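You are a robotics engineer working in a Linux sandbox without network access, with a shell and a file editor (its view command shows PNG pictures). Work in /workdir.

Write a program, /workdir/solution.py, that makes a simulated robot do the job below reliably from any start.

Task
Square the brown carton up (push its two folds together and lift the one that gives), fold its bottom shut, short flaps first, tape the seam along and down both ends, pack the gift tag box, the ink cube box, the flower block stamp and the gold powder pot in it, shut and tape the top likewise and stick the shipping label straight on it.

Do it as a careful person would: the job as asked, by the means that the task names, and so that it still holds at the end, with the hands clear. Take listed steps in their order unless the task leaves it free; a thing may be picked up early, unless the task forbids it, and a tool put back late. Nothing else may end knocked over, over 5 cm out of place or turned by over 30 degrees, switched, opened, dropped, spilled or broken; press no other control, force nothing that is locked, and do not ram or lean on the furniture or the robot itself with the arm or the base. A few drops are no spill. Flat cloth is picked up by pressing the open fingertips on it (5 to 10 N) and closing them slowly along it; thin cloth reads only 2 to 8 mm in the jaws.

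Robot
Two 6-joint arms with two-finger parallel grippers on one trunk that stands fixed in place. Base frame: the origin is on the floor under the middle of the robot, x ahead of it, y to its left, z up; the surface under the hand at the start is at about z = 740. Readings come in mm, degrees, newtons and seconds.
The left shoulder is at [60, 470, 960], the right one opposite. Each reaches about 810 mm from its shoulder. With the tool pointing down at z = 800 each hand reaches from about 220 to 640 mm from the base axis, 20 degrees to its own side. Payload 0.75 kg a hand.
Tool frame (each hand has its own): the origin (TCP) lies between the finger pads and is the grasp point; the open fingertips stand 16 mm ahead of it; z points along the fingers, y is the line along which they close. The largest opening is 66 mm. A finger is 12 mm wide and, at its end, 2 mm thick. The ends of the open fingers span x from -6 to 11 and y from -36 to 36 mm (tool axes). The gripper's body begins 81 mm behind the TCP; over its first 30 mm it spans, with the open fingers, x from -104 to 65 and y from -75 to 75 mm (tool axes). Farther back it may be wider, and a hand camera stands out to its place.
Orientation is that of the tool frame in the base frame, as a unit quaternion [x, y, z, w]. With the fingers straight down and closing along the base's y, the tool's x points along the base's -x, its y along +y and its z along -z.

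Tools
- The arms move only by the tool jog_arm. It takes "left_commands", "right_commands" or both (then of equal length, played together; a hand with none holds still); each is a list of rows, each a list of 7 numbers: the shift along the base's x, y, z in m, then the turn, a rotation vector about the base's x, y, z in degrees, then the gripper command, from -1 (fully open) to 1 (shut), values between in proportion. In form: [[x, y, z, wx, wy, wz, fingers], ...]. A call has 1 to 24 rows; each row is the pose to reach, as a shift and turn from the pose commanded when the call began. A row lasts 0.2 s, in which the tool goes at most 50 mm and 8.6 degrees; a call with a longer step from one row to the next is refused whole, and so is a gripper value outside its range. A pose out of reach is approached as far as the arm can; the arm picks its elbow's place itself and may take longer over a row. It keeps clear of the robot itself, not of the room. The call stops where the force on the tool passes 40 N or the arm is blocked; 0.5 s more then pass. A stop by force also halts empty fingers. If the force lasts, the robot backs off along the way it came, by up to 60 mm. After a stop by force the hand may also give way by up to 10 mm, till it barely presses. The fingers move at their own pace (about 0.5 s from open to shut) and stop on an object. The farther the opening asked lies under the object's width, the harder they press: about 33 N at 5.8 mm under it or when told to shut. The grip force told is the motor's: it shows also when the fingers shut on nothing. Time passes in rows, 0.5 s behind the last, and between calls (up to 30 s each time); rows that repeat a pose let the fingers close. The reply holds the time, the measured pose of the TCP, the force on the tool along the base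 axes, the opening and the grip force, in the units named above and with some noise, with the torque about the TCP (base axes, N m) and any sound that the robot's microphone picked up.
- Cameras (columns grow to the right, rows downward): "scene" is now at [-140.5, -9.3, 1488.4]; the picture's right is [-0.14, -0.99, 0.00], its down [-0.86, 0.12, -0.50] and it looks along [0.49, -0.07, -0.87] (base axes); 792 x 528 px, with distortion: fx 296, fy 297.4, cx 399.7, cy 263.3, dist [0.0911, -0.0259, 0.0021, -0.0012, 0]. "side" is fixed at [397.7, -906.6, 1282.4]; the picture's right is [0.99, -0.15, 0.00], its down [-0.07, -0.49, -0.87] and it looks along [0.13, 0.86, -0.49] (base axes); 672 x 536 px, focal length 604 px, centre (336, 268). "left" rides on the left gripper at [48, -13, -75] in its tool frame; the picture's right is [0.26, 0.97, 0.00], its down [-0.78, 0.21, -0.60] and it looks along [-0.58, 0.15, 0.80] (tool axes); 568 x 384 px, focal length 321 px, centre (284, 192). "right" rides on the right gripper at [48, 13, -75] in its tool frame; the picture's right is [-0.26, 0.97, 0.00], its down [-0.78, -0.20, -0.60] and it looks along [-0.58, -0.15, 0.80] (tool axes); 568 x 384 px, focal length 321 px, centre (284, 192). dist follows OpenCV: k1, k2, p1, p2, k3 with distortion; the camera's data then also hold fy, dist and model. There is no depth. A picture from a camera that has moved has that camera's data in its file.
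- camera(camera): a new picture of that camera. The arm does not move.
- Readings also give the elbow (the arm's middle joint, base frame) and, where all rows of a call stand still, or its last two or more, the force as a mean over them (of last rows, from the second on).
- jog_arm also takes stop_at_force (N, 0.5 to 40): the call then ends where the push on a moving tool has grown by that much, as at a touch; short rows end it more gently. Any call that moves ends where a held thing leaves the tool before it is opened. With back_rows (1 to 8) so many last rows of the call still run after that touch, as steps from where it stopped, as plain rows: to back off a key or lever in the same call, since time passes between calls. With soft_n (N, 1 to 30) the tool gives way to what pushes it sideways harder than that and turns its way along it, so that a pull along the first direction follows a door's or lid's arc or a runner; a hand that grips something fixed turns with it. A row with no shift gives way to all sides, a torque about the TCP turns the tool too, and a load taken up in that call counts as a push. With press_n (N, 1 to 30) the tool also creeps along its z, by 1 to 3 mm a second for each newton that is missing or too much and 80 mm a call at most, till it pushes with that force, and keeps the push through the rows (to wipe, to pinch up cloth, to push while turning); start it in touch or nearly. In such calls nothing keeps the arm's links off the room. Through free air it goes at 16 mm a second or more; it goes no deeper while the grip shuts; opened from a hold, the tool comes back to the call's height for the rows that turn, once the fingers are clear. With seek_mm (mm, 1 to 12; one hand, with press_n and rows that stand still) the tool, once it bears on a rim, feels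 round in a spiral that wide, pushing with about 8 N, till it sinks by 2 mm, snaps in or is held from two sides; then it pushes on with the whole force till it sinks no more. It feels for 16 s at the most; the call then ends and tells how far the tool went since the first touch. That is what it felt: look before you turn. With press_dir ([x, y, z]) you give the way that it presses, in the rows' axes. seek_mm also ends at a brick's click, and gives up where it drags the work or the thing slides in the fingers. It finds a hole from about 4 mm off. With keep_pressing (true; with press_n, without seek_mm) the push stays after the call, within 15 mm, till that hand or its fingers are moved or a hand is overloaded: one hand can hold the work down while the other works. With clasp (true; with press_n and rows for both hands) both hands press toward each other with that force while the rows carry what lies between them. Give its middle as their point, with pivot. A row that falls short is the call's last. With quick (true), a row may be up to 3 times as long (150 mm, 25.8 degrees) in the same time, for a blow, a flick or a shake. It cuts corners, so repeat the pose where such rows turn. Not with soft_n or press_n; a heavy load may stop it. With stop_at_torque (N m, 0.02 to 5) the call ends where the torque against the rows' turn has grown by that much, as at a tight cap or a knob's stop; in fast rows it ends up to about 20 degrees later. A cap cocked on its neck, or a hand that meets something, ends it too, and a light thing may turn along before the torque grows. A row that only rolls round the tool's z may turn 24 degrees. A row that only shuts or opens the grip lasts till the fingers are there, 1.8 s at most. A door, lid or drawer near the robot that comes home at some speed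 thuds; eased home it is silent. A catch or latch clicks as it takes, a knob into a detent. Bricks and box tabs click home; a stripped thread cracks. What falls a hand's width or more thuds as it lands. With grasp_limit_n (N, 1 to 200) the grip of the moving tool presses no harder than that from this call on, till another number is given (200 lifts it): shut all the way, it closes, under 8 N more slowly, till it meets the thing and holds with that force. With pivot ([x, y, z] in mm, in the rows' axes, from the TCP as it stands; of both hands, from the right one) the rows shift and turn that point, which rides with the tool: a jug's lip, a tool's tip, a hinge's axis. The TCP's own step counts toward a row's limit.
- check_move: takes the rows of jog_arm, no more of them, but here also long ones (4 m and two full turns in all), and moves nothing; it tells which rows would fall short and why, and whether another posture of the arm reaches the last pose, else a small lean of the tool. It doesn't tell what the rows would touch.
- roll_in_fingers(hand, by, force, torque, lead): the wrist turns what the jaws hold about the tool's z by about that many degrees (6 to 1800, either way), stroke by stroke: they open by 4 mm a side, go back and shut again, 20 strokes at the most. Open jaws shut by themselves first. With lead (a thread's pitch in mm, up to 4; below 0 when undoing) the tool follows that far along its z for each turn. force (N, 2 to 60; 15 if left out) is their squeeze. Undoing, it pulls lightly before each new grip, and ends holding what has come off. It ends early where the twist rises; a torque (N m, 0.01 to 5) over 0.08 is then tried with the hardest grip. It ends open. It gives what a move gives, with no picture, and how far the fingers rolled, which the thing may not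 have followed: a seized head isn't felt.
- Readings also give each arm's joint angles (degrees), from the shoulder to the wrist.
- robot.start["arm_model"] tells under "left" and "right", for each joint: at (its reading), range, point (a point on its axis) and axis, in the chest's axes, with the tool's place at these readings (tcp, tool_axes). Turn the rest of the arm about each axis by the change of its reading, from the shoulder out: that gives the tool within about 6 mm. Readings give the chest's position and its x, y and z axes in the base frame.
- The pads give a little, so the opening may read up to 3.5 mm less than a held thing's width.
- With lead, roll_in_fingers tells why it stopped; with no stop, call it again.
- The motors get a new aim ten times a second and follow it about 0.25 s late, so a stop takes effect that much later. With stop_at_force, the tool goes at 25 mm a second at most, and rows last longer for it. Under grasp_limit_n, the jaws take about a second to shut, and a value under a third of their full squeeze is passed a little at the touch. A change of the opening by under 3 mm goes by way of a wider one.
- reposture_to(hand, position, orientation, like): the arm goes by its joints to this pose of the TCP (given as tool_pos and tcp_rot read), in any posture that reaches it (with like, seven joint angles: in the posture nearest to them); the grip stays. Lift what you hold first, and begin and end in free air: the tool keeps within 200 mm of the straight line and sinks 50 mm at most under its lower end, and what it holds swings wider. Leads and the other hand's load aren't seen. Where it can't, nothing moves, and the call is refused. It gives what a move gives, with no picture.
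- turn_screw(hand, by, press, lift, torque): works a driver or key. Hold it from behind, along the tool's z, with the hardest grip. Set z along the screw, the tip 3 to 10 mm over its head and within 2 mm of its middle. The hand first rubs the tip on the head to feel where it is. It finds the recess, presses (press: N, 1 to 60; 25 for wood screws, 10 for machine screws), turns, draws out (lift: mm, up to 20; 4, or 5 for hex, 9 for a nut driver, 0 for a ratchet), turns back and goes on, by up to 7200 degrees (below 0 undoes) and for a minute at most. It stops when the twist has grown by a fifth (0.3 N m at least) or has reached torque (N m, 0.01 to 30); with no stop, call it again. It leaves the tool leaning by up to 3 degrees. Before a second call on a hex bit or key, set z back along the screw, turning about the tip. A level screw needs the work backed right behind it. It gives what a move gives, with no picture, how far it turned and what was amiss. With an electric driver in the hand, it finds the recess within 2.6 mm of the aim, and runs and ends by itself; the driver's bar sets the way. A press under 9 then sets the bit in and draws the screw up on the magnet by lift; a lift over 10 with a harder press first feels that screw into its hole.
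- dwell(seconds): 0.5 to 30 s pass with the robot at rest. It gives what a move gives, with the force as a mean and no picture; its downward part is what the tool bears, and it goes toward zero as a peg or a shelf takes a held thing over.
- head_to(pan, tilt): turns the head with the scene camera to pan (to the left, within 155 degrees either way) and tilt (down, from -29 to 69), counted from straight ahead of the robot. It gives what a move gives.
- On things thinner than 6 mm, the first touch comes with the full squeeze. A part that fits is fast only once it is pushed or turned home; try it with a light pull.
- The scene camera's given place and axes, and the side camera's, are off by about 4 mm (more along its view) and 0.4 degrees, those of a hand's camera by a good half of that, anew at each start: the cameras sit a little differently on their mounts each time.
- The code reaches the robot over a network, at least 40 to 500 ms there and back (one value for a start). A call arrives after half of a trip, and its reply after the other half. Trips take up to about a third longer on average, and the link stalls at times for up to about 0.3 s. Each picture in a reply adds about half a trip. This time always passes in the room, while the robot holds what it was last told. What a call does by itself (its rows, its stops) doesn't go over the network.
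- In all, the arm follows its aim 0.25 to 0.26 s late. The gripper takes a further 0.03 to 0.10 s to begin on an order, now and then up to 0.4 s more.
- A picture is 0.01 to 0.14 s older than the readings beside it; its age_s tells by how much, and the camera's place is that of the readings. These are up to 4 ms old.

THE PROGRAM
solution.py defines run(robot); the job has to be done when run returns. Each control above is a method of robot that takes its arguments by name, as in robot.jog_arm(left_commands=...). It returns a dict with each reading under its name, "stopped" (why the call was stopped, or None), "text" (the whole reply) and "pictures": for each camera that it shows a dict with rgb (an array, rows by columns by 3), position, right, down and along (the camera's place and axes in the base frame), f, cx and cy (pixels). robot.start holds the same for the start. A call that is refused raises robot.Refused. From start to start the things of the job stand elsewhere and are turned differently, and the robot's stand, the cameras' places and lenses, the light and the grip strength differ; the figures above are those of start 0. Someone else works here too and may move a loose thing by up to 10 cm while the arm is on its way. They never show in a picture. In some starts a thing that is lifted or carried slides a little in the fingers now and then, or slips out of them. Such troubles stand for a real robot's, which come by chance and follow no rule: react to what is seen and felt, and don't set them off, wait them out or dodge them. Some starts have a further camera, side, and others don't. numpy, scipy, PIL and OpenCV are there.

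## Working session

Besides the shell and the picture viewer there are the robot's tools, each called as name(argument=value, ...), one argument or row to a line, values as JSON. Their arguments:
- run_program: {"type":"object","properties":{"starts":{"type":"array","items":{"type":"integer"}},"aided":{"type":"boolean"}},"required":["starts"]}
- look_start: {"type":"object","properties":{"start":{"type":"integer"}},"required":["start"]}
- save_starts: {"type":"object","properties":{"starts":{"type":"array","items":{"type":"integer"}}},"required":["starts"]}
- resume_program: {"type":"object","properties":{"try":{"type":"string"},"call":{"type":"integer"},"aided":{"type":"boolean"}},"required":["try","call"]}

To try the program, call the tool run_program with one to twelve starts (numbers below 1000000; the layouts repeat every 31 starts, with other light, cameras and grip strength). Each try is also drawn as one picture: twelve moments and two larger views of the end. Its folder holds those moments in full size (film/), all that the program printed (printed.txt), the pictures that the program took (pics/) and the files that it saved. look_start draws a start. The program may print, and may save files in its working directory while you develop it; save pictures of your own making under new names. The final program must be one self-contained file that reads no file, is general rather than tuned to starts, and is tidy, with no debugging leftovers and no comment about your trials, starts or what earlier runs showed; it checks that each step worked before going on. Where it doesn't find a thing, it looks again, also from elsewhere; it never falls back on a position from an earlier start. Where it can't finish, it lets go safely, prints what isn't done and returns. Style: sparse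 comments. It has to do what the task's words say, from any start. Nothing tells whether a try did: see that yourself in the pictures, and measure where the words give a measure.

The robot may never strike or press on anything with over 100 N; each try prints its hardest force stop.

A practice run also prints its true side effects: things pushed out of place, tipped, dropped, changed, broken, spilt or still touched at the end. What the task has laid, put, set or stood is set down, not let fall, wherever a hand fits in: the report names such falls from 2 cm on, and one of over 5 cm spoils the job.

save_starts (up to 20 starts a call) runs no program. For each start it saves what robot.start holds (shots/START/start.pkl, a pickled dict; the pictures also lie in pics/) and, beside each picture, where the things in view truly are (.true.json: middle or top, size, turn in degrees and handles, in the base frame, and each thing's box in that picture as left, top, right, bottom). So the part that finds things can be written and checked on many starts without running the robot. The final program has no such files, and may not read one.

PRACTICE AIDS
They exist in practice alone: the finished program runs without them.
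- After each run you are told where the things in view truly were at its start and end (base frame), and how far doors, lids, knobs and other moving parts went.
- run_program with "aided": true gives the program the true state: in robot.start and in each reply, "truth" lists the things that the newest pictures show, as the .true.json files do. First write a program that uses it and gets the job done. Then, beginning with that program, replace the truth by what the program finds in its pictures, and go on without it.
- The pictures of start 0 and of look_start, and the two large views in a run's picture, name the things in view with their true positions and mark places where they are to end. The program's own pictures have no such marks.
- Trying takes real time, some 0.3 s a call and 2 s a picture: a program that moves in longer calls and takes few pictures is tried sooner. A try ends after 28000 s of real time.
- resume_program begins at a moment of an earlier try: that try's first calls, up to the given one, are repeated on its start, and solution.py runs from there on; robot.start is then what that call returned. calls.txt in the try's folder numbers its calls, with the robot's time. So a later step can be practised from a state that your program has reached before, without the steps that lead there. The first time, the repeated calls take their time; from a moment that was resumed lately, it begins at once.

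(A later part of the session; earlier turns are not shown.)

run_program(
  starts=[212,213,214,215,216,217,218,219,220,221,222,223],
)

```text
start 212: the program ran to its end; ended at 1222 s after 519 calls; force stops 0; side effects: none; picture: runs/080_start212/film.png
truly, at the start (base frame, mm): gift tag box middle [361.0, 436.0, 763.0], turned -160.0 degrees; brown carton inside top [301.0, 10.0, 818.0], turned -16.0 degrees; ink cube box middle [337.0, 502.0, 761.0], turned -160.0 degrees; flower block stamp middle [387.0, 367.0, 761.0], turned -160.0 degrees; gold powder pot middle [412.0, 300.0, 768.0], turned -160.0 degrees; shipping label middle [405.0, -452.0, 815.0], turned -111.0 degrees; brown carton left bottom flap middle [261.0, -20.0, 748.0], turned to 0.0 degrees (shut 90.0, open 0.0); brown carton front bottom flap middle [289.0, -32.0, 742.0], turned to 0.0 degrees (shut 90.0, open 0.0); brown carton left wall middle [283.0, 57.0, 748.0], turned to 2.0 degrees (shut 90.0, open 0.0); brown carton left top flap middle [305.0, 134.0, 748.0], turned to 0.0 degrees (shut 90.0, open 0.0); brown carton back bottom flap middle [433.0, -73.0, 751.0], turned to 0.0 degrees (shut 90.0, open 0.0); brown carton front top flap middle [335.0, 129.0, 742.0], turned to 0.0 degrees (shut 90.0, open 0.0); brown carton back wall middle [456.0, 7.0, 751.0], turned to 178.0 degrees (shut 90.0, open 0.0); brown carton right bottom flap middle [463.0, -78.0, 744.0], turned to -0.0 degrees (shut 90.0, open 0.0); order board middle [374.0, 401.0, 744.0], turned -160.0 degrees; brown carton back top flap middle [479.0, 88.0, 751.0], turned to 0.0 degrees (shut 90.0, open 0.0)
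truly, at the end (base frame, mm): gold powder pot middle [376.0, 37.0, 768.0], turned 65.0 degrees; shipping label middle [402.0, 3.0, 835.0], turned 20.0 degrees; label feeder middle [429.0, -461.0, 777.0], turned -111.0 degrees; order board middle [374.0, 401.0, 744.0], turned -160.0 degrees; teal tape gun middle [428.0, -274.0, 769.0], turned -12.0 degrees; teal napkin middle [622.0, 504.0, 764.0], its own corners [[545.0, 573.0, 744.0], [537.0, 451.0, 769.0], [698.0, 448.0, 753.0], [710.0, 573.0, 773.0]], 31% lying open; purple napkin middle [621.0, -585.0, 766.0], its own corners [[522.0, -517.0, 747.0], [579.0, -604.0, 793.0], [692.0, -641.0, 769.0], [675.0, -517.0, 754.0]], 29% lying open
truly, parts that move: brown carton left bottom flap turns from 90 (shut) to 0 (open) degrees: 0 at the start, -0.3 to 121.4 on the way, 89.7 at the end; brown carton front bottom flap turns from 90 (shut) to 0 (open) degrees: 0 at the start, -1.5 to 90.3 on the way, 90 at the end; brown carton left wall turns from 90 (shut) to 0 (open) degrees: 2 at the start, 2 to 135 on the way, 89.5 at the end; brown carton left top flap turns from 90 (shut) to 0 (open) degrees: 0 at the start, -103.1 to 114.6 on the way, 89.9 at the end; brown carton back bottom flap turns from 90 (shut) to 0 (open) degrees: 0 at the start, -2.5 to 90.3 on the way, 90 at the end; brown carton front top flap turns from 90 (shut) to 0 (open) degrees: 0 at the start, -94.8 to 90.3 on the way, 90.2 at the end; brown carton back wall turns from 90 (shut) to 0 (open) degrees: 178 at the start, 45 to 178 on the way, 90.5 at the end; brown carton right bottom flap turns from 90 (shut) to 0 (open) degrees: -0 at the start, -0.2 to 122.7 on the way, 89.7 at the end

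start 213: the program ran to its end; ended at 1339 s after 548 calls; force stops 0; side effects: none; picture: runs/080_start213/film.png
truly, at the start (base frame, mm): brown carton middle [448.0, 225.0, 742.0], turned -81.0 degrees; gift tag box middle [568.0, 454.0, 763.0], turned 93.0 degrees; brown carton inside top [408.0, 219.0, 818.0], turned -81.0 degrees; ink cube box middle [638.0, 457.0, 761.0], turned 93.0 degrees; flower block stamp middle [494.0, 450.0, 761.0], turned 93.0 degrees; gold powder pot middle [422.0, 447.0, 768.0], turned 93.0 degrees; shipping label middle [454.0, -289.0, 815.0], turned -106.0 degrees; brown carton back bottom flap middle [388.0, 64.0, 751.0], turned to 0.0 degrees (shut 90.0, open 0.0); brown carton right bottom flap middle [396.0, 35.0, 744.0], turned to -0.0 degrees (shut 90.0, open 0.0); brown carton back wall middle [471.0, 77.0, 751.0], turned to 178.0 degrees (shut 90.0, open 0.0); brown carton right wall middle [475.0, 47.0, 744.0], turned to 2.0 degrees (shut 90.0, open 0.0); brown carton left bottom flap middle [364.0, 242.0, 748.0], turned to 0.0 degrees (shut 90.0, open 0.0); brown carton front bottom flap middle [365.0, 212.0, 742.0], turned to 0.0 degrees (shut 90.0, open 0.0); teal tape gun middle [475.0, -126.0, 769.0], turned 6.0 degrees; brown carton left wall middle [443.0, 254.0, 748.0], turned to 2.0 degrees (shut 90.0, open 0.0); brown carton back top flap middle [553.0, 89.0, 751.0], turned to 0.0 degrees (shut 90.0, open 0.0)
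truly, at the end (base frame, mm): brown carton middle [484.0, 64.0, 787.0], turned -79.0 degrees; gold powder pot middle [356.0, 85.0, 768.0], turned -78.0 degrees; shipping label middle [375.0, 39.0, 835.0], turned 10.0 degrees; order board middle [530.0, 452.0, 744.0], turned 93.0 degrees; label feeder middle [479.0, -296.0, 777.0], turned -106.0 degrees
truly, parts that move: brown carton back bottom flap turns from 90 (shut) to 0 (open) degrees: 0 at the start, -1.9 to 90.3 on the way, 90 at the end; brown carton right bottom flap turns from 90 (shut) to 0 (open) degrees: -0 at the start, -0.4 to 116.5 on the way, 89.7 at the end; brown carton back wall turns from 90 (shut) to 0 (open) degrees: 178 at the start, 45 to 178 on the way, 90.4 at the end; brown carton right wall turns from 90 (shut) to 0 (open) degrees: 2 at the start, 2 to 135 on the way, 89.6 at the end; brown carton left bottom flap turns from 90 (shut) to 0 (open) degrees: 0 at the start, 0 to 117.7 on the way, 89.7 at the end; brown carton front bottom flap turns from 90 (shut) to 0 (open) degrees: 0 at the start, -1.7 to 90.3 on the way, 90 at the end; brown carton left wall turns from 90 (shut) to 0 (open) degrees: 2 at the start, 2 to 135 on the way, 89.6 at the end; brown carton back top flap turns from 90 (shut) to 0 (open) degrees: 0 at the start, -98.1 to 90.3 on the way, 90.2 at the end

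start 214: the program ran to its end; ended at 1187 s after 530 calls; force stops 0; side effects: none; picture: runs/080_start214/film.png
truly, at the start (base frame, mm): brown carton middle [443.0, 176.0, 742.0], turned -101.0 degrees; gift tag box middle [384.0, 516.0, 763.0], turned -168.0 degrees; brown carton inside top [404.0, 184.0, 818.0], turned -101.0 degrees; ink cube box middle [370.0, 585.0, 761.0], turned -168.0 degrees; flower block stamp middle [399.0, 444.0, 761.0], turned -168.0 degrees; gold powder pot middle [414.0, 373.0, 768.0], turned -168.0 degrees; shipping label middle [464.0, -345.0, 815.0], turned -90.0 degrees; brown carton back bottom flap middle [332.0, 45.0, 751.0], turned to 0.0 degrees (shut 90.0, open 0.0); brown carton right bottom flap middle [330.0, 15.0, 744.0], turned to -0.0 degrees (shut 90.0, open 0.0); brown carton back wall middle [414.0, 29.0, 751.0], turned to 178.0 degrees (shut 90.0, open 0.0); brown carton right wall middle [408.0, -1.0, 744.0], turned to 2.0 degrees (shut 90.0, open 0.0); order board middle [392.0, 479.0, 744.0], turned -168.0 degrees; brown carton front bottom flap middle [361.0, 192.0, 742.0], turned to 0.0 degrees (shut 90.0, open 0.0); brown carton right top flap middle [487.0, -16.0, 744.0], turned to -0.0 degrees (shut 90.0, open 0.0); brown carton back top flap middle [496.0, 13.0, 751.0], turned to 0.0 degrees (shut 90.0, open 0.0); brown carton left bottom flap middle [370.0, 221.0, 748.0], turned to 0.0 degrees (shut 90.0, open 0.0)
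truly, at the end (base frame, mm): gold powder pot middle [372.0, 35.0, 768.0], turned 47.0 degrees; shipping label middle [400.0, 1.0, 835.0], turned 19.0 degrees; order board middle [391.0, 479.0, 744.0], turned -168.0 degrees; label feeder middle [490.0, -345.0, 777.0], turned -90.0 degrees
truly, parts that move: brown carton back bottom flap turns from 90 (shut) to 0 (open) degrees: 0 at the start, -2.2 to 90.3 on the way, 90 at the end; brown carton right bottom flap turns from 90 (shut) to 0 (open) degrees: -0 at the start, -0.5 to 119.8 on the way, 89.7 at the end; brown carton back wall turns from 90 (shut) to 0 (open) degrees: 178 at the start, 45 to 178 on the way, 90.6 at the end; brown carton right wall turns from 90 (shut) to 0 (open) degrees: 2 at the start, 2 to 135 on the way, 89.4 at the end; brown carton front bottom flap turns from 90 (shut) to 0 (open) degrees: 0 at the start, -0.1 to 90.3 on the way, 90 at the end; brown carton right top flap turns from 90 (shut) to 0 (open) degrees: -0 at the start, -105 to 122.8 on the way, 89.9 at the end; brown carton back top flap turns from 90 (shut) to 0 (open) degrees: 0 at the start, -98.7 to 90.3 on the way, 90.2 at the end; brown carton left bottom flap turns from 90 (shut) to 0 (open) degrees: 0 at the start, -0.3 to 123.5 on the way, 89.7 at the end

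start 215: the program ran to its end; ended at 1063 s after 493 calls; force stops 1, the hardest at 40 N; side effects: none; picture: runs/080_start215/film.png
truly, at the start (base frame, mm): brown carton middle [487.0, 61.0, 742.0], turned -85.0 degrees; gift tag box middle [421.0, 387.0, 763.0], turned 159.0 degrees; brown carton inside top [448.0, 58.0, 818.0], turned -85.0 degrees; ink cube box middle [446.0, 452.0, 761.0], turned 159.0 degrees; flower block stamp middle [395.0, 317.0, 761.0], turned 159.0 degrees; gold powder pot middle [370.0, 250.0, 768.0], turned 159.0 degrees; shipping label middle [516.0, -464.0, 815.0], turned -113.0 degrees; brown carton front bottom flap middle [404.0, 54.0, 742.0], turned to 0.0 degrees (shut 90.0, open 0.0); brown carton back bottom flap middle [416.0, -95.0, 751.0], turned to 0.0 degrees (shut 90.0, open 0.0); brown carton left bottom flap middle [405.0, 85.0, 748.0], turned to 0.0 degrees (shut 90.0, open 0.0); brown carton right bottom flap middle [422.0, -125.0, 744.0], turned to -0.0 degrees (shut 90.0, open 0.0); brown carton back wall middle [499.0, -88.0, 751.0], turned to 178.0 degrees (shut 90.0, open 0.0); brown carton left wall middle [485.0, 91.0, 748.0], turned to 2.0 degrees (shut 90.0, open 0.0); brown carton right wall middle [502.0, -119.0, 744.0], turned to 2.0 degrees (shut 90.0, open 0.0); order board middle [408.0, 351.0, 744.0], turned 159.0 degrees; brown carton left top flap middle [565.0, 97.0, 748.0], turned to 0.0 degrees (shut 90.0, open 0.0)
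truly, at the end (base frame, mm): brown carton middle [498.0, 31.0, 787.0], turned -71.0 degrees; shipping label middle [396.0, -1.0, 835.0], turned 19.0 degrees; label feeder middle [540.0, -475.0, 777.0], turned -113.0 degrees; order board middle [408.0, 351.0, 744.0], turned 159.0 degrees; teal tape gun middle [536.0, -290.0, 769.0], turned -3.0 degrees
truly, parts that move: brown carton front bottom flap turns from 90 (shut) to 0 (open) degrees: 0 at the start, -1.9 to 90.3 on the way, 90 at the end; brown carton back bottom flap turns from 90 (shut) to 0 (open) degrees: 0 at the start, -2.2 to 90.3 on the way, 90 at the end; brown carton left bottom flap turns from 90 (shut) to 0 (open) degrees: 0 at the start, -0.4 to 122.4 on the way, 89.7 at the end; brown carton right bottom flap turns from 90 (shut) to 0 (open) degrees: -0 at the start, -0.6 to 121 on the way, 89.7 at the end; brown carton back wall turns from 90 (shut) to 0 (open) degrees: 178 at the start, 45 to 178 on the way, 90.5 at the end; brown carton left wall turns from 90 (shut) to 0 (open) degrees: 2 at the start, 2 to 135 on the way, 89.5 at the end; brown carton right wall turns from 90 (shut) to 0 (open) degrees: 2 at the start, 2 to 135 on the way, 89.5 at the end; brown carton left top flap turns from 90 (shut) to 0 (open) degrees: 0 at the start, -104.6 to 118 on the way, 89.9 at the end

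start 216: the program ran to its end; ended at 1124 s after 512 calls; force stops 0; side effects: none; picture: runs/080_start216/film.png
truly, at the start (base frame, mm): gift tag box middle [386.0, 540.0, 763.0], turned 175.0 degrees; brown carton inside top [551.0, 197.0, 818.0], turned 178.0 degrees; ink cube box middle [393.0, 609.0, 761.0], turned 175.0 degrees; flower block stamp middle [380.0, 466.0, 761.0], turned 175.0 degrees; gold powder pot middle [373.0, 394.0, 768.0], turned 175.0 degrees; shipping label middle [395.0, -313.0, 815.0], turned -93.0 degrees; brown carton right top flap middle [368.0, 83.0, 744.0], turned to -0.0 degrees (shut 90.0, open 0.0); brown carton back top flap middle [398.0, 78.0, 751.0], turned to 0.0 degrees (shut 90.0, open 0.0); order board middle [383.0, 502.0, 744.0], turned 175.0 degrees; brown carton right wall middle [370.0, 162.0, 744.0], turned to 2.0 degrees (shut 90.0, open 0.0); brown carton back wall middle [400.0, 162.0, 751.0], turned to 178.0 degrees (shut 90.0, open 0.0); teal tape gun middle [446.0, -157.0, 769.0], turned -4.0 degrees; brown carton right bottom flap middle [372.0, 242.0, 744.0], turned to -0.0 degrees (shut 90.0, open 0.0); brown carton back bottom flap middle [403.0, 245.0, 751.0], turned to 0.0 degrees (shut 90.0, open 0.0); brown carton front top flap middle [548.0, 74.0, 742.0], turned to 0.0 degrees (shut 90.0, open 0.0); brown carton left top flap middle [578.0, 77.0, 748.0], turned to 0.0 degrees (shut 90.0, open 0.0)
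truly, at the end (base frame, mm): brown carton middle [459.0, 14.0, 787.0], turned -112.0 degrees; gift tag box middle [429.0, 88.0, 762.0], turned 68.0 degrees; gold powder pot middle [366.0, 101.0, 768.0], turned -15.0 degrees; shipping label middle [395.0, -313.0, 815.0], turned -93.0 degrees; order board middle [383.0, 501.0, 744.0], turned 175.0 degrees; label feeder middle [421.0, -314.0, 777.0], turned -93.0 degrees
truly, parts that move: brown carton right top flap turns from 90 (shut) to 0 (open) degrees: -0 at the start, -105.5 to 118.6 on the way, 87.4 at the end; brown carton back top flap turns from 90 (shut) to 0 (open) degrees: 0 at the start, -98.4 to 90.3 on the way, 49.5 at the end; brown carton right wall turns from 90 (shut) to 0 (open) degrees: 2 at the start, 2 to 135 on the way, 89.3 at the end; brown carton back wall turns from 90 (shut) to 0 (open) degrees: 178 at the start, 45 to 178 on the way, 90.7 at the end; brown carton right bottom flap turns from 90 (shut) to 0 (open) degrees: -0 at the start, -0.3 to 119.1 on the way, 89.7 at the end; brown carton back bottom flap turns from 90 (shut) to 0 (open) degrees: 0 at the start, -2.2 to 90.3 on the way, 90 at the end; brown carton front top flap turns from 90 (shut) to 0 (open) degrees: 0 at the start, -94.8 to 90.3 on the way, 50.5 at the end; brown carton left top flap turns from 90 (shut) to 0 (open) degrees: 0 at the start, -103.7 to 117.9 on the way, 87.5 at the end

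start 217: the program ran to its end; ended at 1124 s after 512 calls; force stops 0; side effects: none; picture: runs/080_start217/film.png
truly, at the start (base frame, mm): brown carton middle [510.0, 61.0, 742.0], turned -95.0 degrees; gift tag box middle [416.0, 313.0, 763.0], turned -30.0 degrees; brown carton inside top [470.0, 65.0, 818.0], turned -95.0 degrees; ink cube box middle [381.0, 253.0, 761.0], turned -30.0 degrees; flower block stamp middle [453.0, 377.0, 761.0], turned -30.0 degrees; gold powder pot middle [489.0, 439.0, 768.0], turned -30.0 degrees; shipping label middle [464.0, -466.0, 815.0], turned -106.0 degrees; brown carton back bottom flap middle [414.0, -81.0, 751.0], turned to 0.0 degrees (shut 90.0, open 0.0); brown carton right bottom flap middle [415.0, -111.0, 744.0], turned to -0.0 degrees (shut 90.0, open 0.0); brown carton front bottom flap middle [426.0, 68.0, 742.0], turned to 0.0 degrees (shut 90.0, open 0.0); brown carton back wall middle [497.0, -88.0, 751.0], turned to 178.0 degrees (shut 90.0, open 0.0); brown carton left bottom flap middle [433.0, 98.0, 748.0], turned to 0.0 degrees (shut 90.0, open 0.0); brown carton right wall middle [495.0, -118.0, 744.0], turned to 2.0 degrees (shut 90.0, open 0.0); order board middle [435.0, 346.0, 744.0], turned -30.0 degrees; brown carton left wall middle [512.0, 91.0, 748.0], turned to 2.0 degrees (shut 90.0, open 0.0); brown carton back top flap middle [581.0, -95.0, 751.0], turned to 0.0 degrees (shut 90.0, open 0.0)
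truly, at the end (base frame, mm): gold powder pot middle [366.0, 31.0, 768.0], turned 174.0 degrees; shipping label middle [392.0, 4.0, 835.0], turned 20.0 degrees; label feeder middle [489.0, -473.0, 777.0], turned -106.0 degrees; order board middle [435.0, 346.0, 744.0], turned -30.0 degrees; teal tape gun middle [498.0, -308.0, 769.0], turned -4.0 degrees
truly, parts that move: brown carton back bottom flap turns from 90 (shut) to 0 (open) degrees: 0 at the start, -2.1 to 90.3 on the way, 90 at the end; brown carton right bottom flap turns from 90 (shut) to 0 (open) degrees: -0 at the start, -0.4 to 120.6 on the way, 89.7 at the end; brown carton front bottom flap turns from 90 (shut) to 0 (open) degrees: 0 at the start, -2.7 to 90.3 on the way, 90 at the end; brown carton back wall turns from 90 (shut) to 0 (open) degrees: 178 at the start, 45 to 178 on the way, 90.4 at the end; brown carton left bottom flap turns from 90 (shut) to 0 (open) degrees: 0 at the start, -0.4 to 122.1 on the way, 89.7 at the end; brown carton right wall turns from 90 (shut) to 0 (open) degrees: 2 at the start, 2 to 135 on the way, 89.6 at the end; brown carton left wall turns from 90 (shut) to 0 (open) degrees: 2 at the start, 2 to 135 on the way, 89.6 at the end; brown carton back top flap turns from 90 (shut) to 0 (open) degrees: 0 at the start, -100.6 to 90.3 on the way, 90.3 at the end

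start 218: the program ran to its end; ended at 1178 s after 512 calls; force stops 0; side effects: none; picture: runs/080_start218/film.png
truly, at the start (base frame, mm): brown carton middle [485.0, 75.0, 742.0], turned -84.0 degrees; gift tag box middle [414.0, 386.0, 763.0], turned 177.0 degrees; brown carton inside top [446.0, 71.0, 818.0], turned -84.0 degrees; ink cube box middle [417.0, 456.0, 761.0], turned 177.0 degrees; flower block stamp middle [410.0, 312.0, 761.0], turned 177.0 degrees; gold powder pot middle [407.0, 240.0, 768.0], turned 177.0 degrees; shipping label middle [450.0, -440.0, 815.0], turned -112.0 degrees; brown carton back bottom flap middle [417.0, -82.0, 751.0], turned to 0.0 degrees (shut 90.0, open 0.0); brown carton right bottom flap middle [424.0, -112.0, 744.0], turned to -0.0 degrees (shut 90.0, open 0.0); order board middle [412.0, 348.0, 744.0], turned 177.0 degrees; brown carton front bottom flap middle [402.0, 67.0, 742.0], turned to 0.0 degrees (shut 90.0, open 0.0); brown carton left bottom flap middle [403.0, 97.0, 748.0], turned to 0.0 degrees (shut 90.0, open 0.0); brown carton back wall middle [500.0, -74.0, 751.0], turned to 178.0 degrees (shut 90.0, open 0.0); brown carton right wall middle [503.0, -104.0, 744.0], turned to 2.0 degrees (shut 90.0, open 0.0); brown carton left wall middle [483.0, 105.0, 748.0], turned to 2.0 degrees (shut 90.0, open 0.0); brown carton back top flap middle [584.0, -66.0, 751.0], turned to 0.0 degrees (shut 90.0, open 0.0)
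truly, at the end (base frame, mm): brown carton middle [519.0, 55.0, 787.0], turned -69.0 degrees; flower block stamp middle [504.0, 2.0, 761.0], turned -159.0 degrees; shipping label middle [423.0, 23.0, 835.0], turned 20.0 degrees; label feeder middle [474.0, -449.0, 777.0], turned -112.0 degrees; order board middle [412.0, 349.0, 744.0], turned 177.0 degrees; teal tape gun middle [500.0, -270.0, 769.0], turned -12.0 degrees
truly, parts that move: brown carton back bottom flap turns from 90 (shut) to 0 (open) degrees: 0 at the start, -2.9 to 90.3 on the way, 90 at the end; brown carton right bottom flap turns from 90 (shut) to 0 (open) degrees: -0 at the start, -0.4 to 118.7 on the way, 89.7 at the end; brown carton front bottom flap turns from 90 (shut) to 0 (open) degrees: 0 at the start, -2.9 to 90.3 on the way, 90 at the end; brown carton left bottom flap turns from 90 (shut) to 0 (open) degrees: 0 at the start, 0 to 117.8 on the way, 89.7 at the end; brown carton back wall turns from 90 (shut) to 0 (open) degrees: 178 at the start, 45 to 178 on the way, 90.4 at the end; brown carton right wall turns from 90 (shut) to 0 (open) degrees: 2 at the start, 2 to 135 on the way, 89.6 at the end; brown carton left wall turns from 90 (shut) to 0 (open) degrees: 2 at the start, 2 to 135 on the way, 89.6 at the end; brown carton back top flap turns from 90 (shut) to 0 (open) degrees: 0 at the start, -100.2 to 90.3 on the way, 90.3 at the end

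start 219: the program ran to its end; ended at 1186 s after 481 calls; force stops 0; side effects: none; picture: runs/080_start219/film.png
truly, at the start (base frame, mm): brown carton middle [491.0, 62.0, 742.0], turned -102.0 degrees; gift tag box middle [548.0, 411.0, 763.0], turned -167.0 degrees; brown carton inside top [453.0, 70.0, 818.0], turned -102.0 degrees; ink cube box middle [532.0, 479.0, 761.0], turned -167.0 degrees; flower block stamp middle [565.0, 339.0, 761.0], turned -167.0 degrees; gold powder pot middle [582.0, 269.0, 768.0], turned -167.0 degrees; shipping label middle [565.0, -439.0, 815.0], turned -99.0 degrees; brown carton back bottom flap middle [379.0, -68.0, 751.0], turned to 0.0 degrees (shut 90.0, open 0.0); brown carton right bottom flap middle [377.0, -99.0, 744.0], turned to -0.0 degrees (shut 90.0, open 0.0); brown carton left bottom flap middle [419.0, 107.0, 748.0], turned to 0.0 degrees (shut 90.0, open 0.0); brown carton back wall middle [461.0, -85.0, 751.0], turned to 178.0 degrees (shut 90.0, open 0.0); brown carton front bottom flap middle [409.0, 78.0, 742.0], turned to 0.0 degrees (shut 90.0, open 0.0); brown carton right wall middle [455.0, -115.0, 744.0], turned to 2.0 degrees (shut 90.0, open 0.0); order board middle [557.0, 374.0, 744.0], turned -167.0 degrees; brown carton left wall middle [497.0, 91.0, 748.0], turned to 2.0 degrees (shut 90.0, open 0.0); brown carton back top flap middle [543.0, -102.0, 751.0], turned to 0.0 degrees (shut 90.0, open 0.0)
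truly, at the end (base frame, mm): brown carton middle [502.0, 32.0, 787.0], turned -70.0 degrees; shipping label middle [399.0, -5.0, 835.0], turned 20.0 degrees; label feeder middle [591.0, -443.0, 777.0], turned -99.0 degrees; order board middle [557.0, 375.0, 744.0], turned -167.0 degrees
truly, parts that move: brown carton back bottom flap turns from 90 (shut) to 0 (open) degrees: 0 at the start, -2.1 to 90.3 on the way, 90 at the end; brown carton right bottom flap turns from 90 (shut) to 0 (open) degrees: -0 at the start, -0.1 to 120.8 on the way, 89.7 at the end; brown carton left bottom flap turns from 90 (shut) to 0 (open) degrees: 0 at the start, -0.4 to 121.8 on the way, 89.7 at the end; brown carton back wall turns from 90 (shut) to 0 (open) degrees: 178 at the start, 45 to 178 on the way, 90.5 at the end; brown carton front bottom flap turns from 90 (shut) to 0 (open) degrees: 0 at the start, -1.9 to 90.3 on the way, 90 at the end; brown carton right wall turns from 90 (shut) to 0 (open) degrees: 2 at the start, 2 to 135 on the way, 89.5 at the end; brown carton left wall turns from 90 (shut) to 0 (open) degrees: 2 at the start, 2 to 135 on the way, 89.5 at the end; brown carton back top flap turns from 90 (shut) to 0 (open) degrees: 0 at the start, -99 to 90.3 on the way, 90.2 at the end

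start 220: the program ran to its end; ended at 1146 s after 520 calls; force stops 0; side effects: none; picture: runs/080_start220/film.png
truly, at the start (base frame, mm): gift tag box middle [372.0, 370.0, 763.0], turned -16.0 degrees; brown carton inside top [452.0, 124.0, 818.0], turned -179.0 degrees; ink cube box middle [353.0, 303.0, 761.0], turned -16.0 degrees; flower block stamp middle [391.0, 442.0, 761.0], turned -16.0 degrees; gold powder pot middle [411.0, 511.0, 768.0], turned -16.0 degrees; shipping label middle [362.0, -410.0, 815.0], turned -69.0 degrees; brown carton back top flap middle [305.0, -3.0, 751.0], turned to 0.0 degrees (shut 90.0, open 0.0); brown carton back wall middle [303.0, 81.0, 751.0], turned to 178.0 degrees (shut 90.0, open 0.0); brown carton right top flap middle [275.0, 0.0, 744.0], turned to -0.0 degrees (shut 90.0, open 0.0); order board middle [382.0, 407.0, 744.0], turned -16.0 degrees; brown carton back bottom flap middle [301.0, 165.0, 751.0], turned to 0.0 degrees (shut 90.0, open 0.0); brown carton front top flap middle [455.0, 1.0, 742.0], turned to 0.0 degrees (shut 90.0, open 0.0); brown carton left top flap middle [485.0, 5.0, 748.0], turned to 0.0 degrees (shut 90.0, open 0.0); brown carton left wall middle [483.0, 85.0, 748.0], turned to 2.0 degrees (shut 90.0, open 0.0); brown carton front bottom flap middle [451.0, 168.0, 742.0], turned to 0.0 degrees (shut 90.0, open 0.0); brown carton left bottom flap middle [482.0, 165.0, 748.0], turned to 0.0 degrees (shut 90.0, open 0.0)
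truly, at the end (base frame, mm): gold powder pot middle [416.0, -36.0, 768.0], turned -154.0 degrees; shipping label middle [362.0, -410.0, 815.0], turned -69.0 degrees; label feeder middle [387.0, -401.0, 777.0], turned -69.0 degrees; order board middle [359.0, 411.0, 744.0], turned -24.0 degrees; purple napkin middle [620.0, -535.0, 766.0], its own corners [[522.0, -467.0, 747.0], [578.0, -554.0, 793.0], [692.0, -592.0, 769.0], [675.0, -467.0, 754.0]], 29% lying open; teal tape gun middle [443.0, -264.0, 769.0], turned 17.0 degrees; teal napkin middle [622.0, 554.0, 764.0], its own corners [[545.0, 623.0, 744.0], [537.0, 500.0, 769.0], [699.0, 497.0, 753.0], [710.0, 623.0, 773.0]], 31% lying open
truly, parts that move: brown carton back top flap turns from 90 (shut) to 0 (open) degrees: 0 at the start, -98.6 to 90.3 on the way, 90.1 at the end; brown carton back wall turns from 90 (shut) to 0 (open) degrees: 178 at the start, 45 to 178 on the way, 90.4 at the end; brown carton right top flap turns from 90 (shut) to 0 (open) degrees: -0 at the start, -106.1 to 122.2 on the way, 90 at the end; brown carton back bottom flap turns from 90 (shut) to 0 (open) degrees: 0 at the start, -1.8 to 90.3 on the way, 90 at the end; brown carton front top flap turns from 90 (shut) to 0 (open) degrees: 0 at the start, -92.3 to 90.3 on the way, 90.3 at the end; brown carton left top flap turns from 90 (shut) to 0 (open) degrees: 0 at the start, -102.5 to 115.5 on the way, 90 at the end; brown carton left wall turns from 90 (shut) to 0 (open) degrees: 2 at the start, 2 to 91.9 on the way, 89.6 at the end; brown carton front bottom flap turns from 90 (shut) to 0 (open) degrees: 0 at the start, -1.5 to 90.3 on the way, 90 at the end

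start 221: the program ran to its end; ended at 1210 s after 505 calls; force stops 0; side effects: none; picture: runs/080_start221/film.png
truly, at the start (base frame, mm): brown carton middle [505.0, 79.0, 742.0], turned -104.0 degrees; gift tag box middle [409.0, 336.0, 763.0], turned 4.0 degrees; brown carton inside top [467.0, 88.0, 818.0], turned -104.0 degrees; ink cube box middle [414.0, 266.0, 761.0], turned 4.0 degrees; flower block stamp middle [403.0, 410.0, 761.0], turned 4.0 degrees; gold powder pot middle [398.0, 482.0, 768.0], turned 4.0 degrees; shipping label middle [464.0, -445.0, 815.0], turned -90.0 degrees; label feeder middle [490.0, -445.0, 777.0], turned -90.0 degrees; order board middle [406.0, 374.0, 744.0], turned 4.0 degrees; purple napkin middle [670.0, -585.0, 766.0], its own corners [[572.0, -517.0, 747.0], [628.0, -604.0, 793.0], [742.0, -642.0, 769.0], [725.0, -517.0, 754.0]], 29% lying open; brown carton left bottom flap middle [434.0, 127.0, 748.0], turned to 0.0 degrees (shut 90.0, open 0.0); teal tape gun middle [450.0, -290.0, 769.0], turned 0.0 degrees; brown carton front bottom flap middle [424.0, 98.0, 742.0], turned to 0.0 degrees (shut 90.0, open 0.0); brown carton left wall middle [512.0, 108.0, 748.0], turned to 2.0 degrees (shut 90.0, open 0.0); teal napkin middle [672.0, 504.0, 764.0], its own corners [[595.0, 573.0, 744.0], [587.0, 450.0, 769.0], [749.0, 447.0, 753.0], [760.0, 573.0, 773.0]], 31% lying open
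truly, at the end (base frame, mm): brown carton middle [504.0, 33.0, 787.0], turned -72.0 degrees; gold powder pot middle [376.0, 37.0, 768.0], turned -161.0 degrees; shipping label middle [404.0, 1.0, 835.0], turned 18.0 degrees; label feeder middle [490.0, -445.0, 777.0], turned -90.0 degrees; order board middle [406.0, 374.0, 744.0], turned 4.0 degrees; teal tape gun middle [457.0, -289.0, 769.0], turned 1.0 degrees
truly, parts that move: brown carton left bottom flap turns from 90 (shut) to 0 (open) degrees: 0 at the start, 0 to 120.6 on the way, 89.7 at the end; brown carton front bottom flap turns from 90 (shut) to 0 (open) degrees: 0 at the start, -1.5 to 90.3 on the way, 90 at the end; brown carton left wall turns from 90 (shut) to 0 (open) degrees: 2 at the start, 2 to 135 on the way, 89.3 at the end; brown carton back bottom flap turns from 90 (shut) to 0 (open) degrees: 0 at the start, -1.9 to 90.3 on the way, 90 at the end; brown carton right bottom flap turns from 90 (shut) to 0 (open) degrees: -0 at the start, -0.1 to 118.7 on the way, 89.7 at the end; brown carton back wall turns from 90 (shut) to 0 (open) degrees: 178 at the start, 45 to 178 on the way, 90.7 at the end; brown carton right wall turns from 90 (shut) to 0 (open) degrees: 2 at the start, 2 to 135 on the way, 89.3 at the end; brown carton left top flap turns from 90 (shut) to 0 (open) degrees: 0 at the start, -105.2 to 115.8 on the way, 89.9 at the end

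start 222: the program ran to its end; ended at 1150 s after 513 calls; force stops 0; side effects: none; picture: runs/080_start222/film.png
truly, at the start (base frame, mm): gift tag box middle [367.0, 461.0, 763.0], turned 15.0 degrees; brown carton inside top [381.0, 201.0, 818.0], turned -122.0 degrees; ink cube box middle [385.0, 393.0, 761.0], turned 15.0 degrees; flower block stamp middle [348.0, 532.0, 761.0], turned 15.0 degrees; gold powder pot middle [329.0, 602.0, 768.0], turned 15.0 degrees; shipping label middle [374.0, -347.0, 815.0], turned -95.0 degrees; brown carton back wall middle [334.0, 53.0, 751.0], turned to 178.0 degrees (shut 90.0, open 0.0); brown carton back bottom flap middle [263.0, 98.0, 751.0], turned to 0.0 degrees (shut 90.0, open 0.0); brown carton right wall middle [318.0, 28.0, 744.0], turned to 2.0 degrees (shut 90.0, open 0.0); brown carton right bottom flap middle [251.0, 71.0, 744.0], turned to -0.0 degrees (shut 90.0, open 0.0); brown carton back top flap middle [405.0, 9.0, 751.0], turned to 0.0 degrees (shut 90.0, open 0.0); brown carton right top flap middle [386.0, -15.0, 744.0], turned to -0.0 degrees (shut 90.0, open 0.0); brown carton front bottom flap middle [344.0, 225.0, 742.0], turned to 0.0 degrees (shut 90.0, open 0.0); brown carton left wall middle [431.0, 206.0, 748.0], turned to 2.0 degrees (shut 90.0, open 0.0); brown carton left bottom flap middle [363.0, 248.0, 748.0], turned to 0.0 degrees (shut 90.0, open 0.0); brown carton front top flap middle [485.0, 135.0, 742.0], turned to 0.0 degrees (shut 90.0, open 0.0)
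truly, at the end (base frame, mm): brown carton middle [464.0, 20.0, 787.0], turned -79.0 degrees; gold powder pot middle [338.0, 43.0, 768.0], turned 178.0 degrees; shipping label middle [360.0, 2.0, 835.0], turned 9.0 degrees; order board middle [357.0, 498.0, 744.0], turned 15.0 degrees; label feeder middle [400.0, -349.0, 777.0], turned -95.0 degrees; purple napkin middle [620.0, -485.0, 766.0], its own corners [[522.0, -417.0, 747.0], [578.0, -504.0, 793.0], [692.0, -542.0, 769.0], [675.0, -417.0, 754.0]], 29% lying open; teal napkin middle [622.0, 604.0, 764.0], its own corners [[545.0, 673.0, 744.0], [537.0, 550.0, 769.0], [699.0, 547.0, 753.0], [710.0, 673.0, 773.0]], 31% lying open
truly, parts that move: brown carton back wall turns from 90 (shut) to 0 (open) degrees: 178 at the start, 45 to 178 on the way, 90.5 at the end; brown carton back bottom flap turns from 90 (shut) to 0 (open) degrees: 0 at the start, -4.3 to 90.3 on the way, 90 at the end; brown carton right wall turns from 90 (shut) to 0 (open) degrees: 2 at the start, 2 to 135 on the way, 89.5 at the end; brown carton right bottom flap turns from 90 (shut) to 0 (open) degrees: -0 at the start, -0.1 to 119.8 on the way, 89.7 at the end; brown carton back top flap turns from 90 (shut) to 0 (open) degrees: 0 at the start, -99.2 to 90.3 on the way, 90.1 at the end; brown carton right top flap turns from 90 (shut) to 0 (open) degrees: -0 at the start, -105.1 to 121.1 on the way, 89.9 at the end; brown carton front bottom flap turns from 90 (shut) to 0 (open) degrees: 0 at the start, -0.1 to 90.3 on the way, 90 at the end; brown carton left wall turns from 90 (shut) to 0 (open) degrees: 2 at the start, 2 to 92 on the way, 89.5 at the end

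start 223: the program ran to its end; ended at 1357 s after 535 calls; force stops 0; side effects: none; picture: runs/080_start223/film.png
truly, at the start (base frame, mm): brown carton middle [440.0, 225.0, 742.0], turned -90.0 degrees; gift tag box middle [366.0, 570.0, 763.0], turned -178.0 degrees; brown carton inside top [400.0, 225.0, 818.0], turned -90.0 degrees; ink cube box middle [364.0, 640.0, 761.0], turned -178.0 degrees; flower block stamp middle [369.0, 496.0, 761.0], turned -178.0 degrees; gold powder pot middle [372.0, 424.0, 768.0], turned -178.0 degrees; shipping label middle [464.0, -295.0, 815.0], turned -90.0 degrees; brown carton back bottom flap middle [356.0, 75.0, 751.0], turned to 0.0 degrees (shut 90.0, open 0.0); brown carton right bottom flap middle [360.0, 45.0, 744.0], turned to -0.0 degrees (shut 90.0, open 0.0); brown carton back wall middle [440.0, 75.0, 751.0], turned to 178.0 degrees (shut 90.0, open 0.0); brown carton right wall middle [440.0, 45.0, 744.0], turned to 2.0 degrees (shut 90.0, open 0.0); brown carton front bottom flap middle [356.0, 225.0, 742.0], turned to 0.0 degrees (shut 90.0, open 0.0); teal tape gun middle [450.0, -140.0, 769.0], turned 0.0 degrees; brown carton back top flap middle [524.0, 75.0, 751.0], turned to 0.0 degrees (shut 90.0, open 0.0); brown carton left bottom flap middle [360.0, 255.0, 748.0], turned to 0.0 degrees (shut 90.0, open 0.0); brown carton left wall middle [440.0, 255.0, 748.0], turned to 2.0 degrees (shut 90.0, open 0.0)
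truly, at the end (base frame, mm): brown carton middle [510.0, 62.0, 787.0], turned -80.0 degrees; gold powder pot middle [384.0, 84.0, 768.0], turned 27.0 degrees; shipping label middle [401.0, 36.0, 835.0], turned 10.0 degrees; order board middle [368.0, 532.0, 744.0], turned -178.0 degrees; label feeder middle [490.0, -295.0, 777.0], turned -90.0 degrees
truly, parts that move: brown carton back bottom flap turns from 90 (shut) to 0 (open) degrees: 0 at the start, -1.9 to 90.3 on the way, 90 at the end; brown carton right bottom flap turns from 90 (shut) to 0 (open) degrees: -0 at the start, -0.4 to 119.9 on the way, 89.7 at the end; brown carton back wall turns from 90 (shut) to 0 (open) degrees: 178 at the start, 45 to 178 on the way, 90.4 at the end; brown carton right wall turns from 90 (shut) to 0 (open) degrees: 2 at the start, 2 to 135 on the way, 89.6 at the end; brown carton front bottom flap turns from 90 (shut) to 0 (open) degrees: 0 at the start, -1.5 to 90.3 on the way, 90 at the end; brown carton back top flap turns from 90 (shut) to 0 (open) degrees: 0 at the start, -100.8 to 90.3 on the way, 90.3 at the end; brown carton left bottom flap turns from 90 (shut) to 0 (open) degrees: 0 at the start, 0 to 123.5 on the way, 89.7 at the end; brown carton left wall turns from 90 (shut) to 0 (open) degrees: 2 at the start, 2 to 135 on the way, 89.6 at the end
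```

```bash
cd /workdir && for s in 212 213 214 215 216 217 218 219 220 221 222 223; do echo "== $s"; grep -E "FAILED|GAVE|CRASH|REFUSED|DONE 14" runs/080_start$s/log.txt | cut -c1-220; cat runs/080_start$s/printed.txt | cut -c1-300; done
```

```text
== 212
[519 1221s] DONE 14 stick it on real 2258
== 213
[548 1338s] DONE 14 stick it on real 2490
== 214
[392 898s] FAILED tape the top a move was stopped: stopped in row 9 (right hand): the held thing left the tool; the commanded pose is now the measured one ['tape_seam:2129', 'go:399', '_dmove:2805', 'move:361', 'play:392
[530 1187s] DONE 14 stick it on real 2253
== 215
[189 443s] FAILED put the gun back a move was stopped: stopped in row 4 (right hand): the force on the tool passed its limit at 40 N (the readings are from after the stop); the commanded pose is now the measured one ['re
[493 1062s] DONE 14 stick it on real 2043
== 216
[421 972s] FAILED tape the top a move was stopped: stopped in row 1 (right hand): the held thing left the tool; the commanded pose is now the measured one ['tape_seam:2132', 'drag_to_site:2053', 'go:399', '_dmove:2805', 
[444 1017s] FAILED recover the tape gun was not found ['recover:2564', 'find_lost:2587', 'seek:1475', 'require:27'] le[-1.  -1.1  0.8] F[3 0 0] re[-0.2  0.6  0.2] F[8 0 2]
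[466 1054s] FAILED recover the tape gun was not found ['recover:2564', 'find_lost:2587', 'seek:1475', 'require:27'] le[1.7 0.1 1.2] F[-1  0  0] re[ 0.9  0.1 -2. ] F[6 0 2]
[488 1092s] FAILED recover the tape gun was not found ['recover:2564', 'find_lost:2587', 'seek:1475', 'require:27'] le[0.5 0.5 1.4] F[4 0 1] re[-0.8  0.3  0.5] F[ 8 -1  2]
[490 1092s] GAVE UP tape the top
== 217
[512 1123s] DONE 14 stick it on real 2197
== 218
[512 1177s] DONE 14 stick it on real 2134
== 219
[481 1185s] DONE 14 stick it on real 2235
== 220
[461 1062s] FAILED put the gun back a move was stopped: stopped in row 1 (right hand): the held thing left the tool; the commanded pose is now the measured one ['return_gun:2173', 'put_down:1520', 'go:399', '_dmove:2805'
[474 1084s] FAILED put the gun back there is no room to take the tape gun ['return_gun:2169', 'take_gun:2008', 'close_in:1498', 'plan:2005', 'choose:2776', 'choose:988', 'require:27'] le[1.3 0.5 1.2] F[ 1  0 -2] re[ 0.4 
[485 1100s] FAILED put the gun back there is no room to take the tape gun ['return_gun:2169', 'take_gun:2008', 'close_in:1498', 'plan:2005', 'choose:2776', 'choose:988', 'require:27'] le[-0.1 -0.4  1.5] F[-1 -1  2] re[ 1
[496 1114s] FAILED put the gun back there is no room to take the tape gun ['return_gun:2169', 'take_gun:2008', 'close_in:1498', 'plan:2005', 'choose:2776', 'choose:988', 'require:27'] le[ 0.8  0.5 -1.5] F[ 4  1 -1] re[-0
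[498 1114s] GAVE UP put the gun back
== 221
[505 1208s] DONE 14 stick it on real 2186
== 222
[513 1149s] DONE 14 stick it on real 2146
== 223
[535 1355s] DONE 14 stick it on real 2362
```

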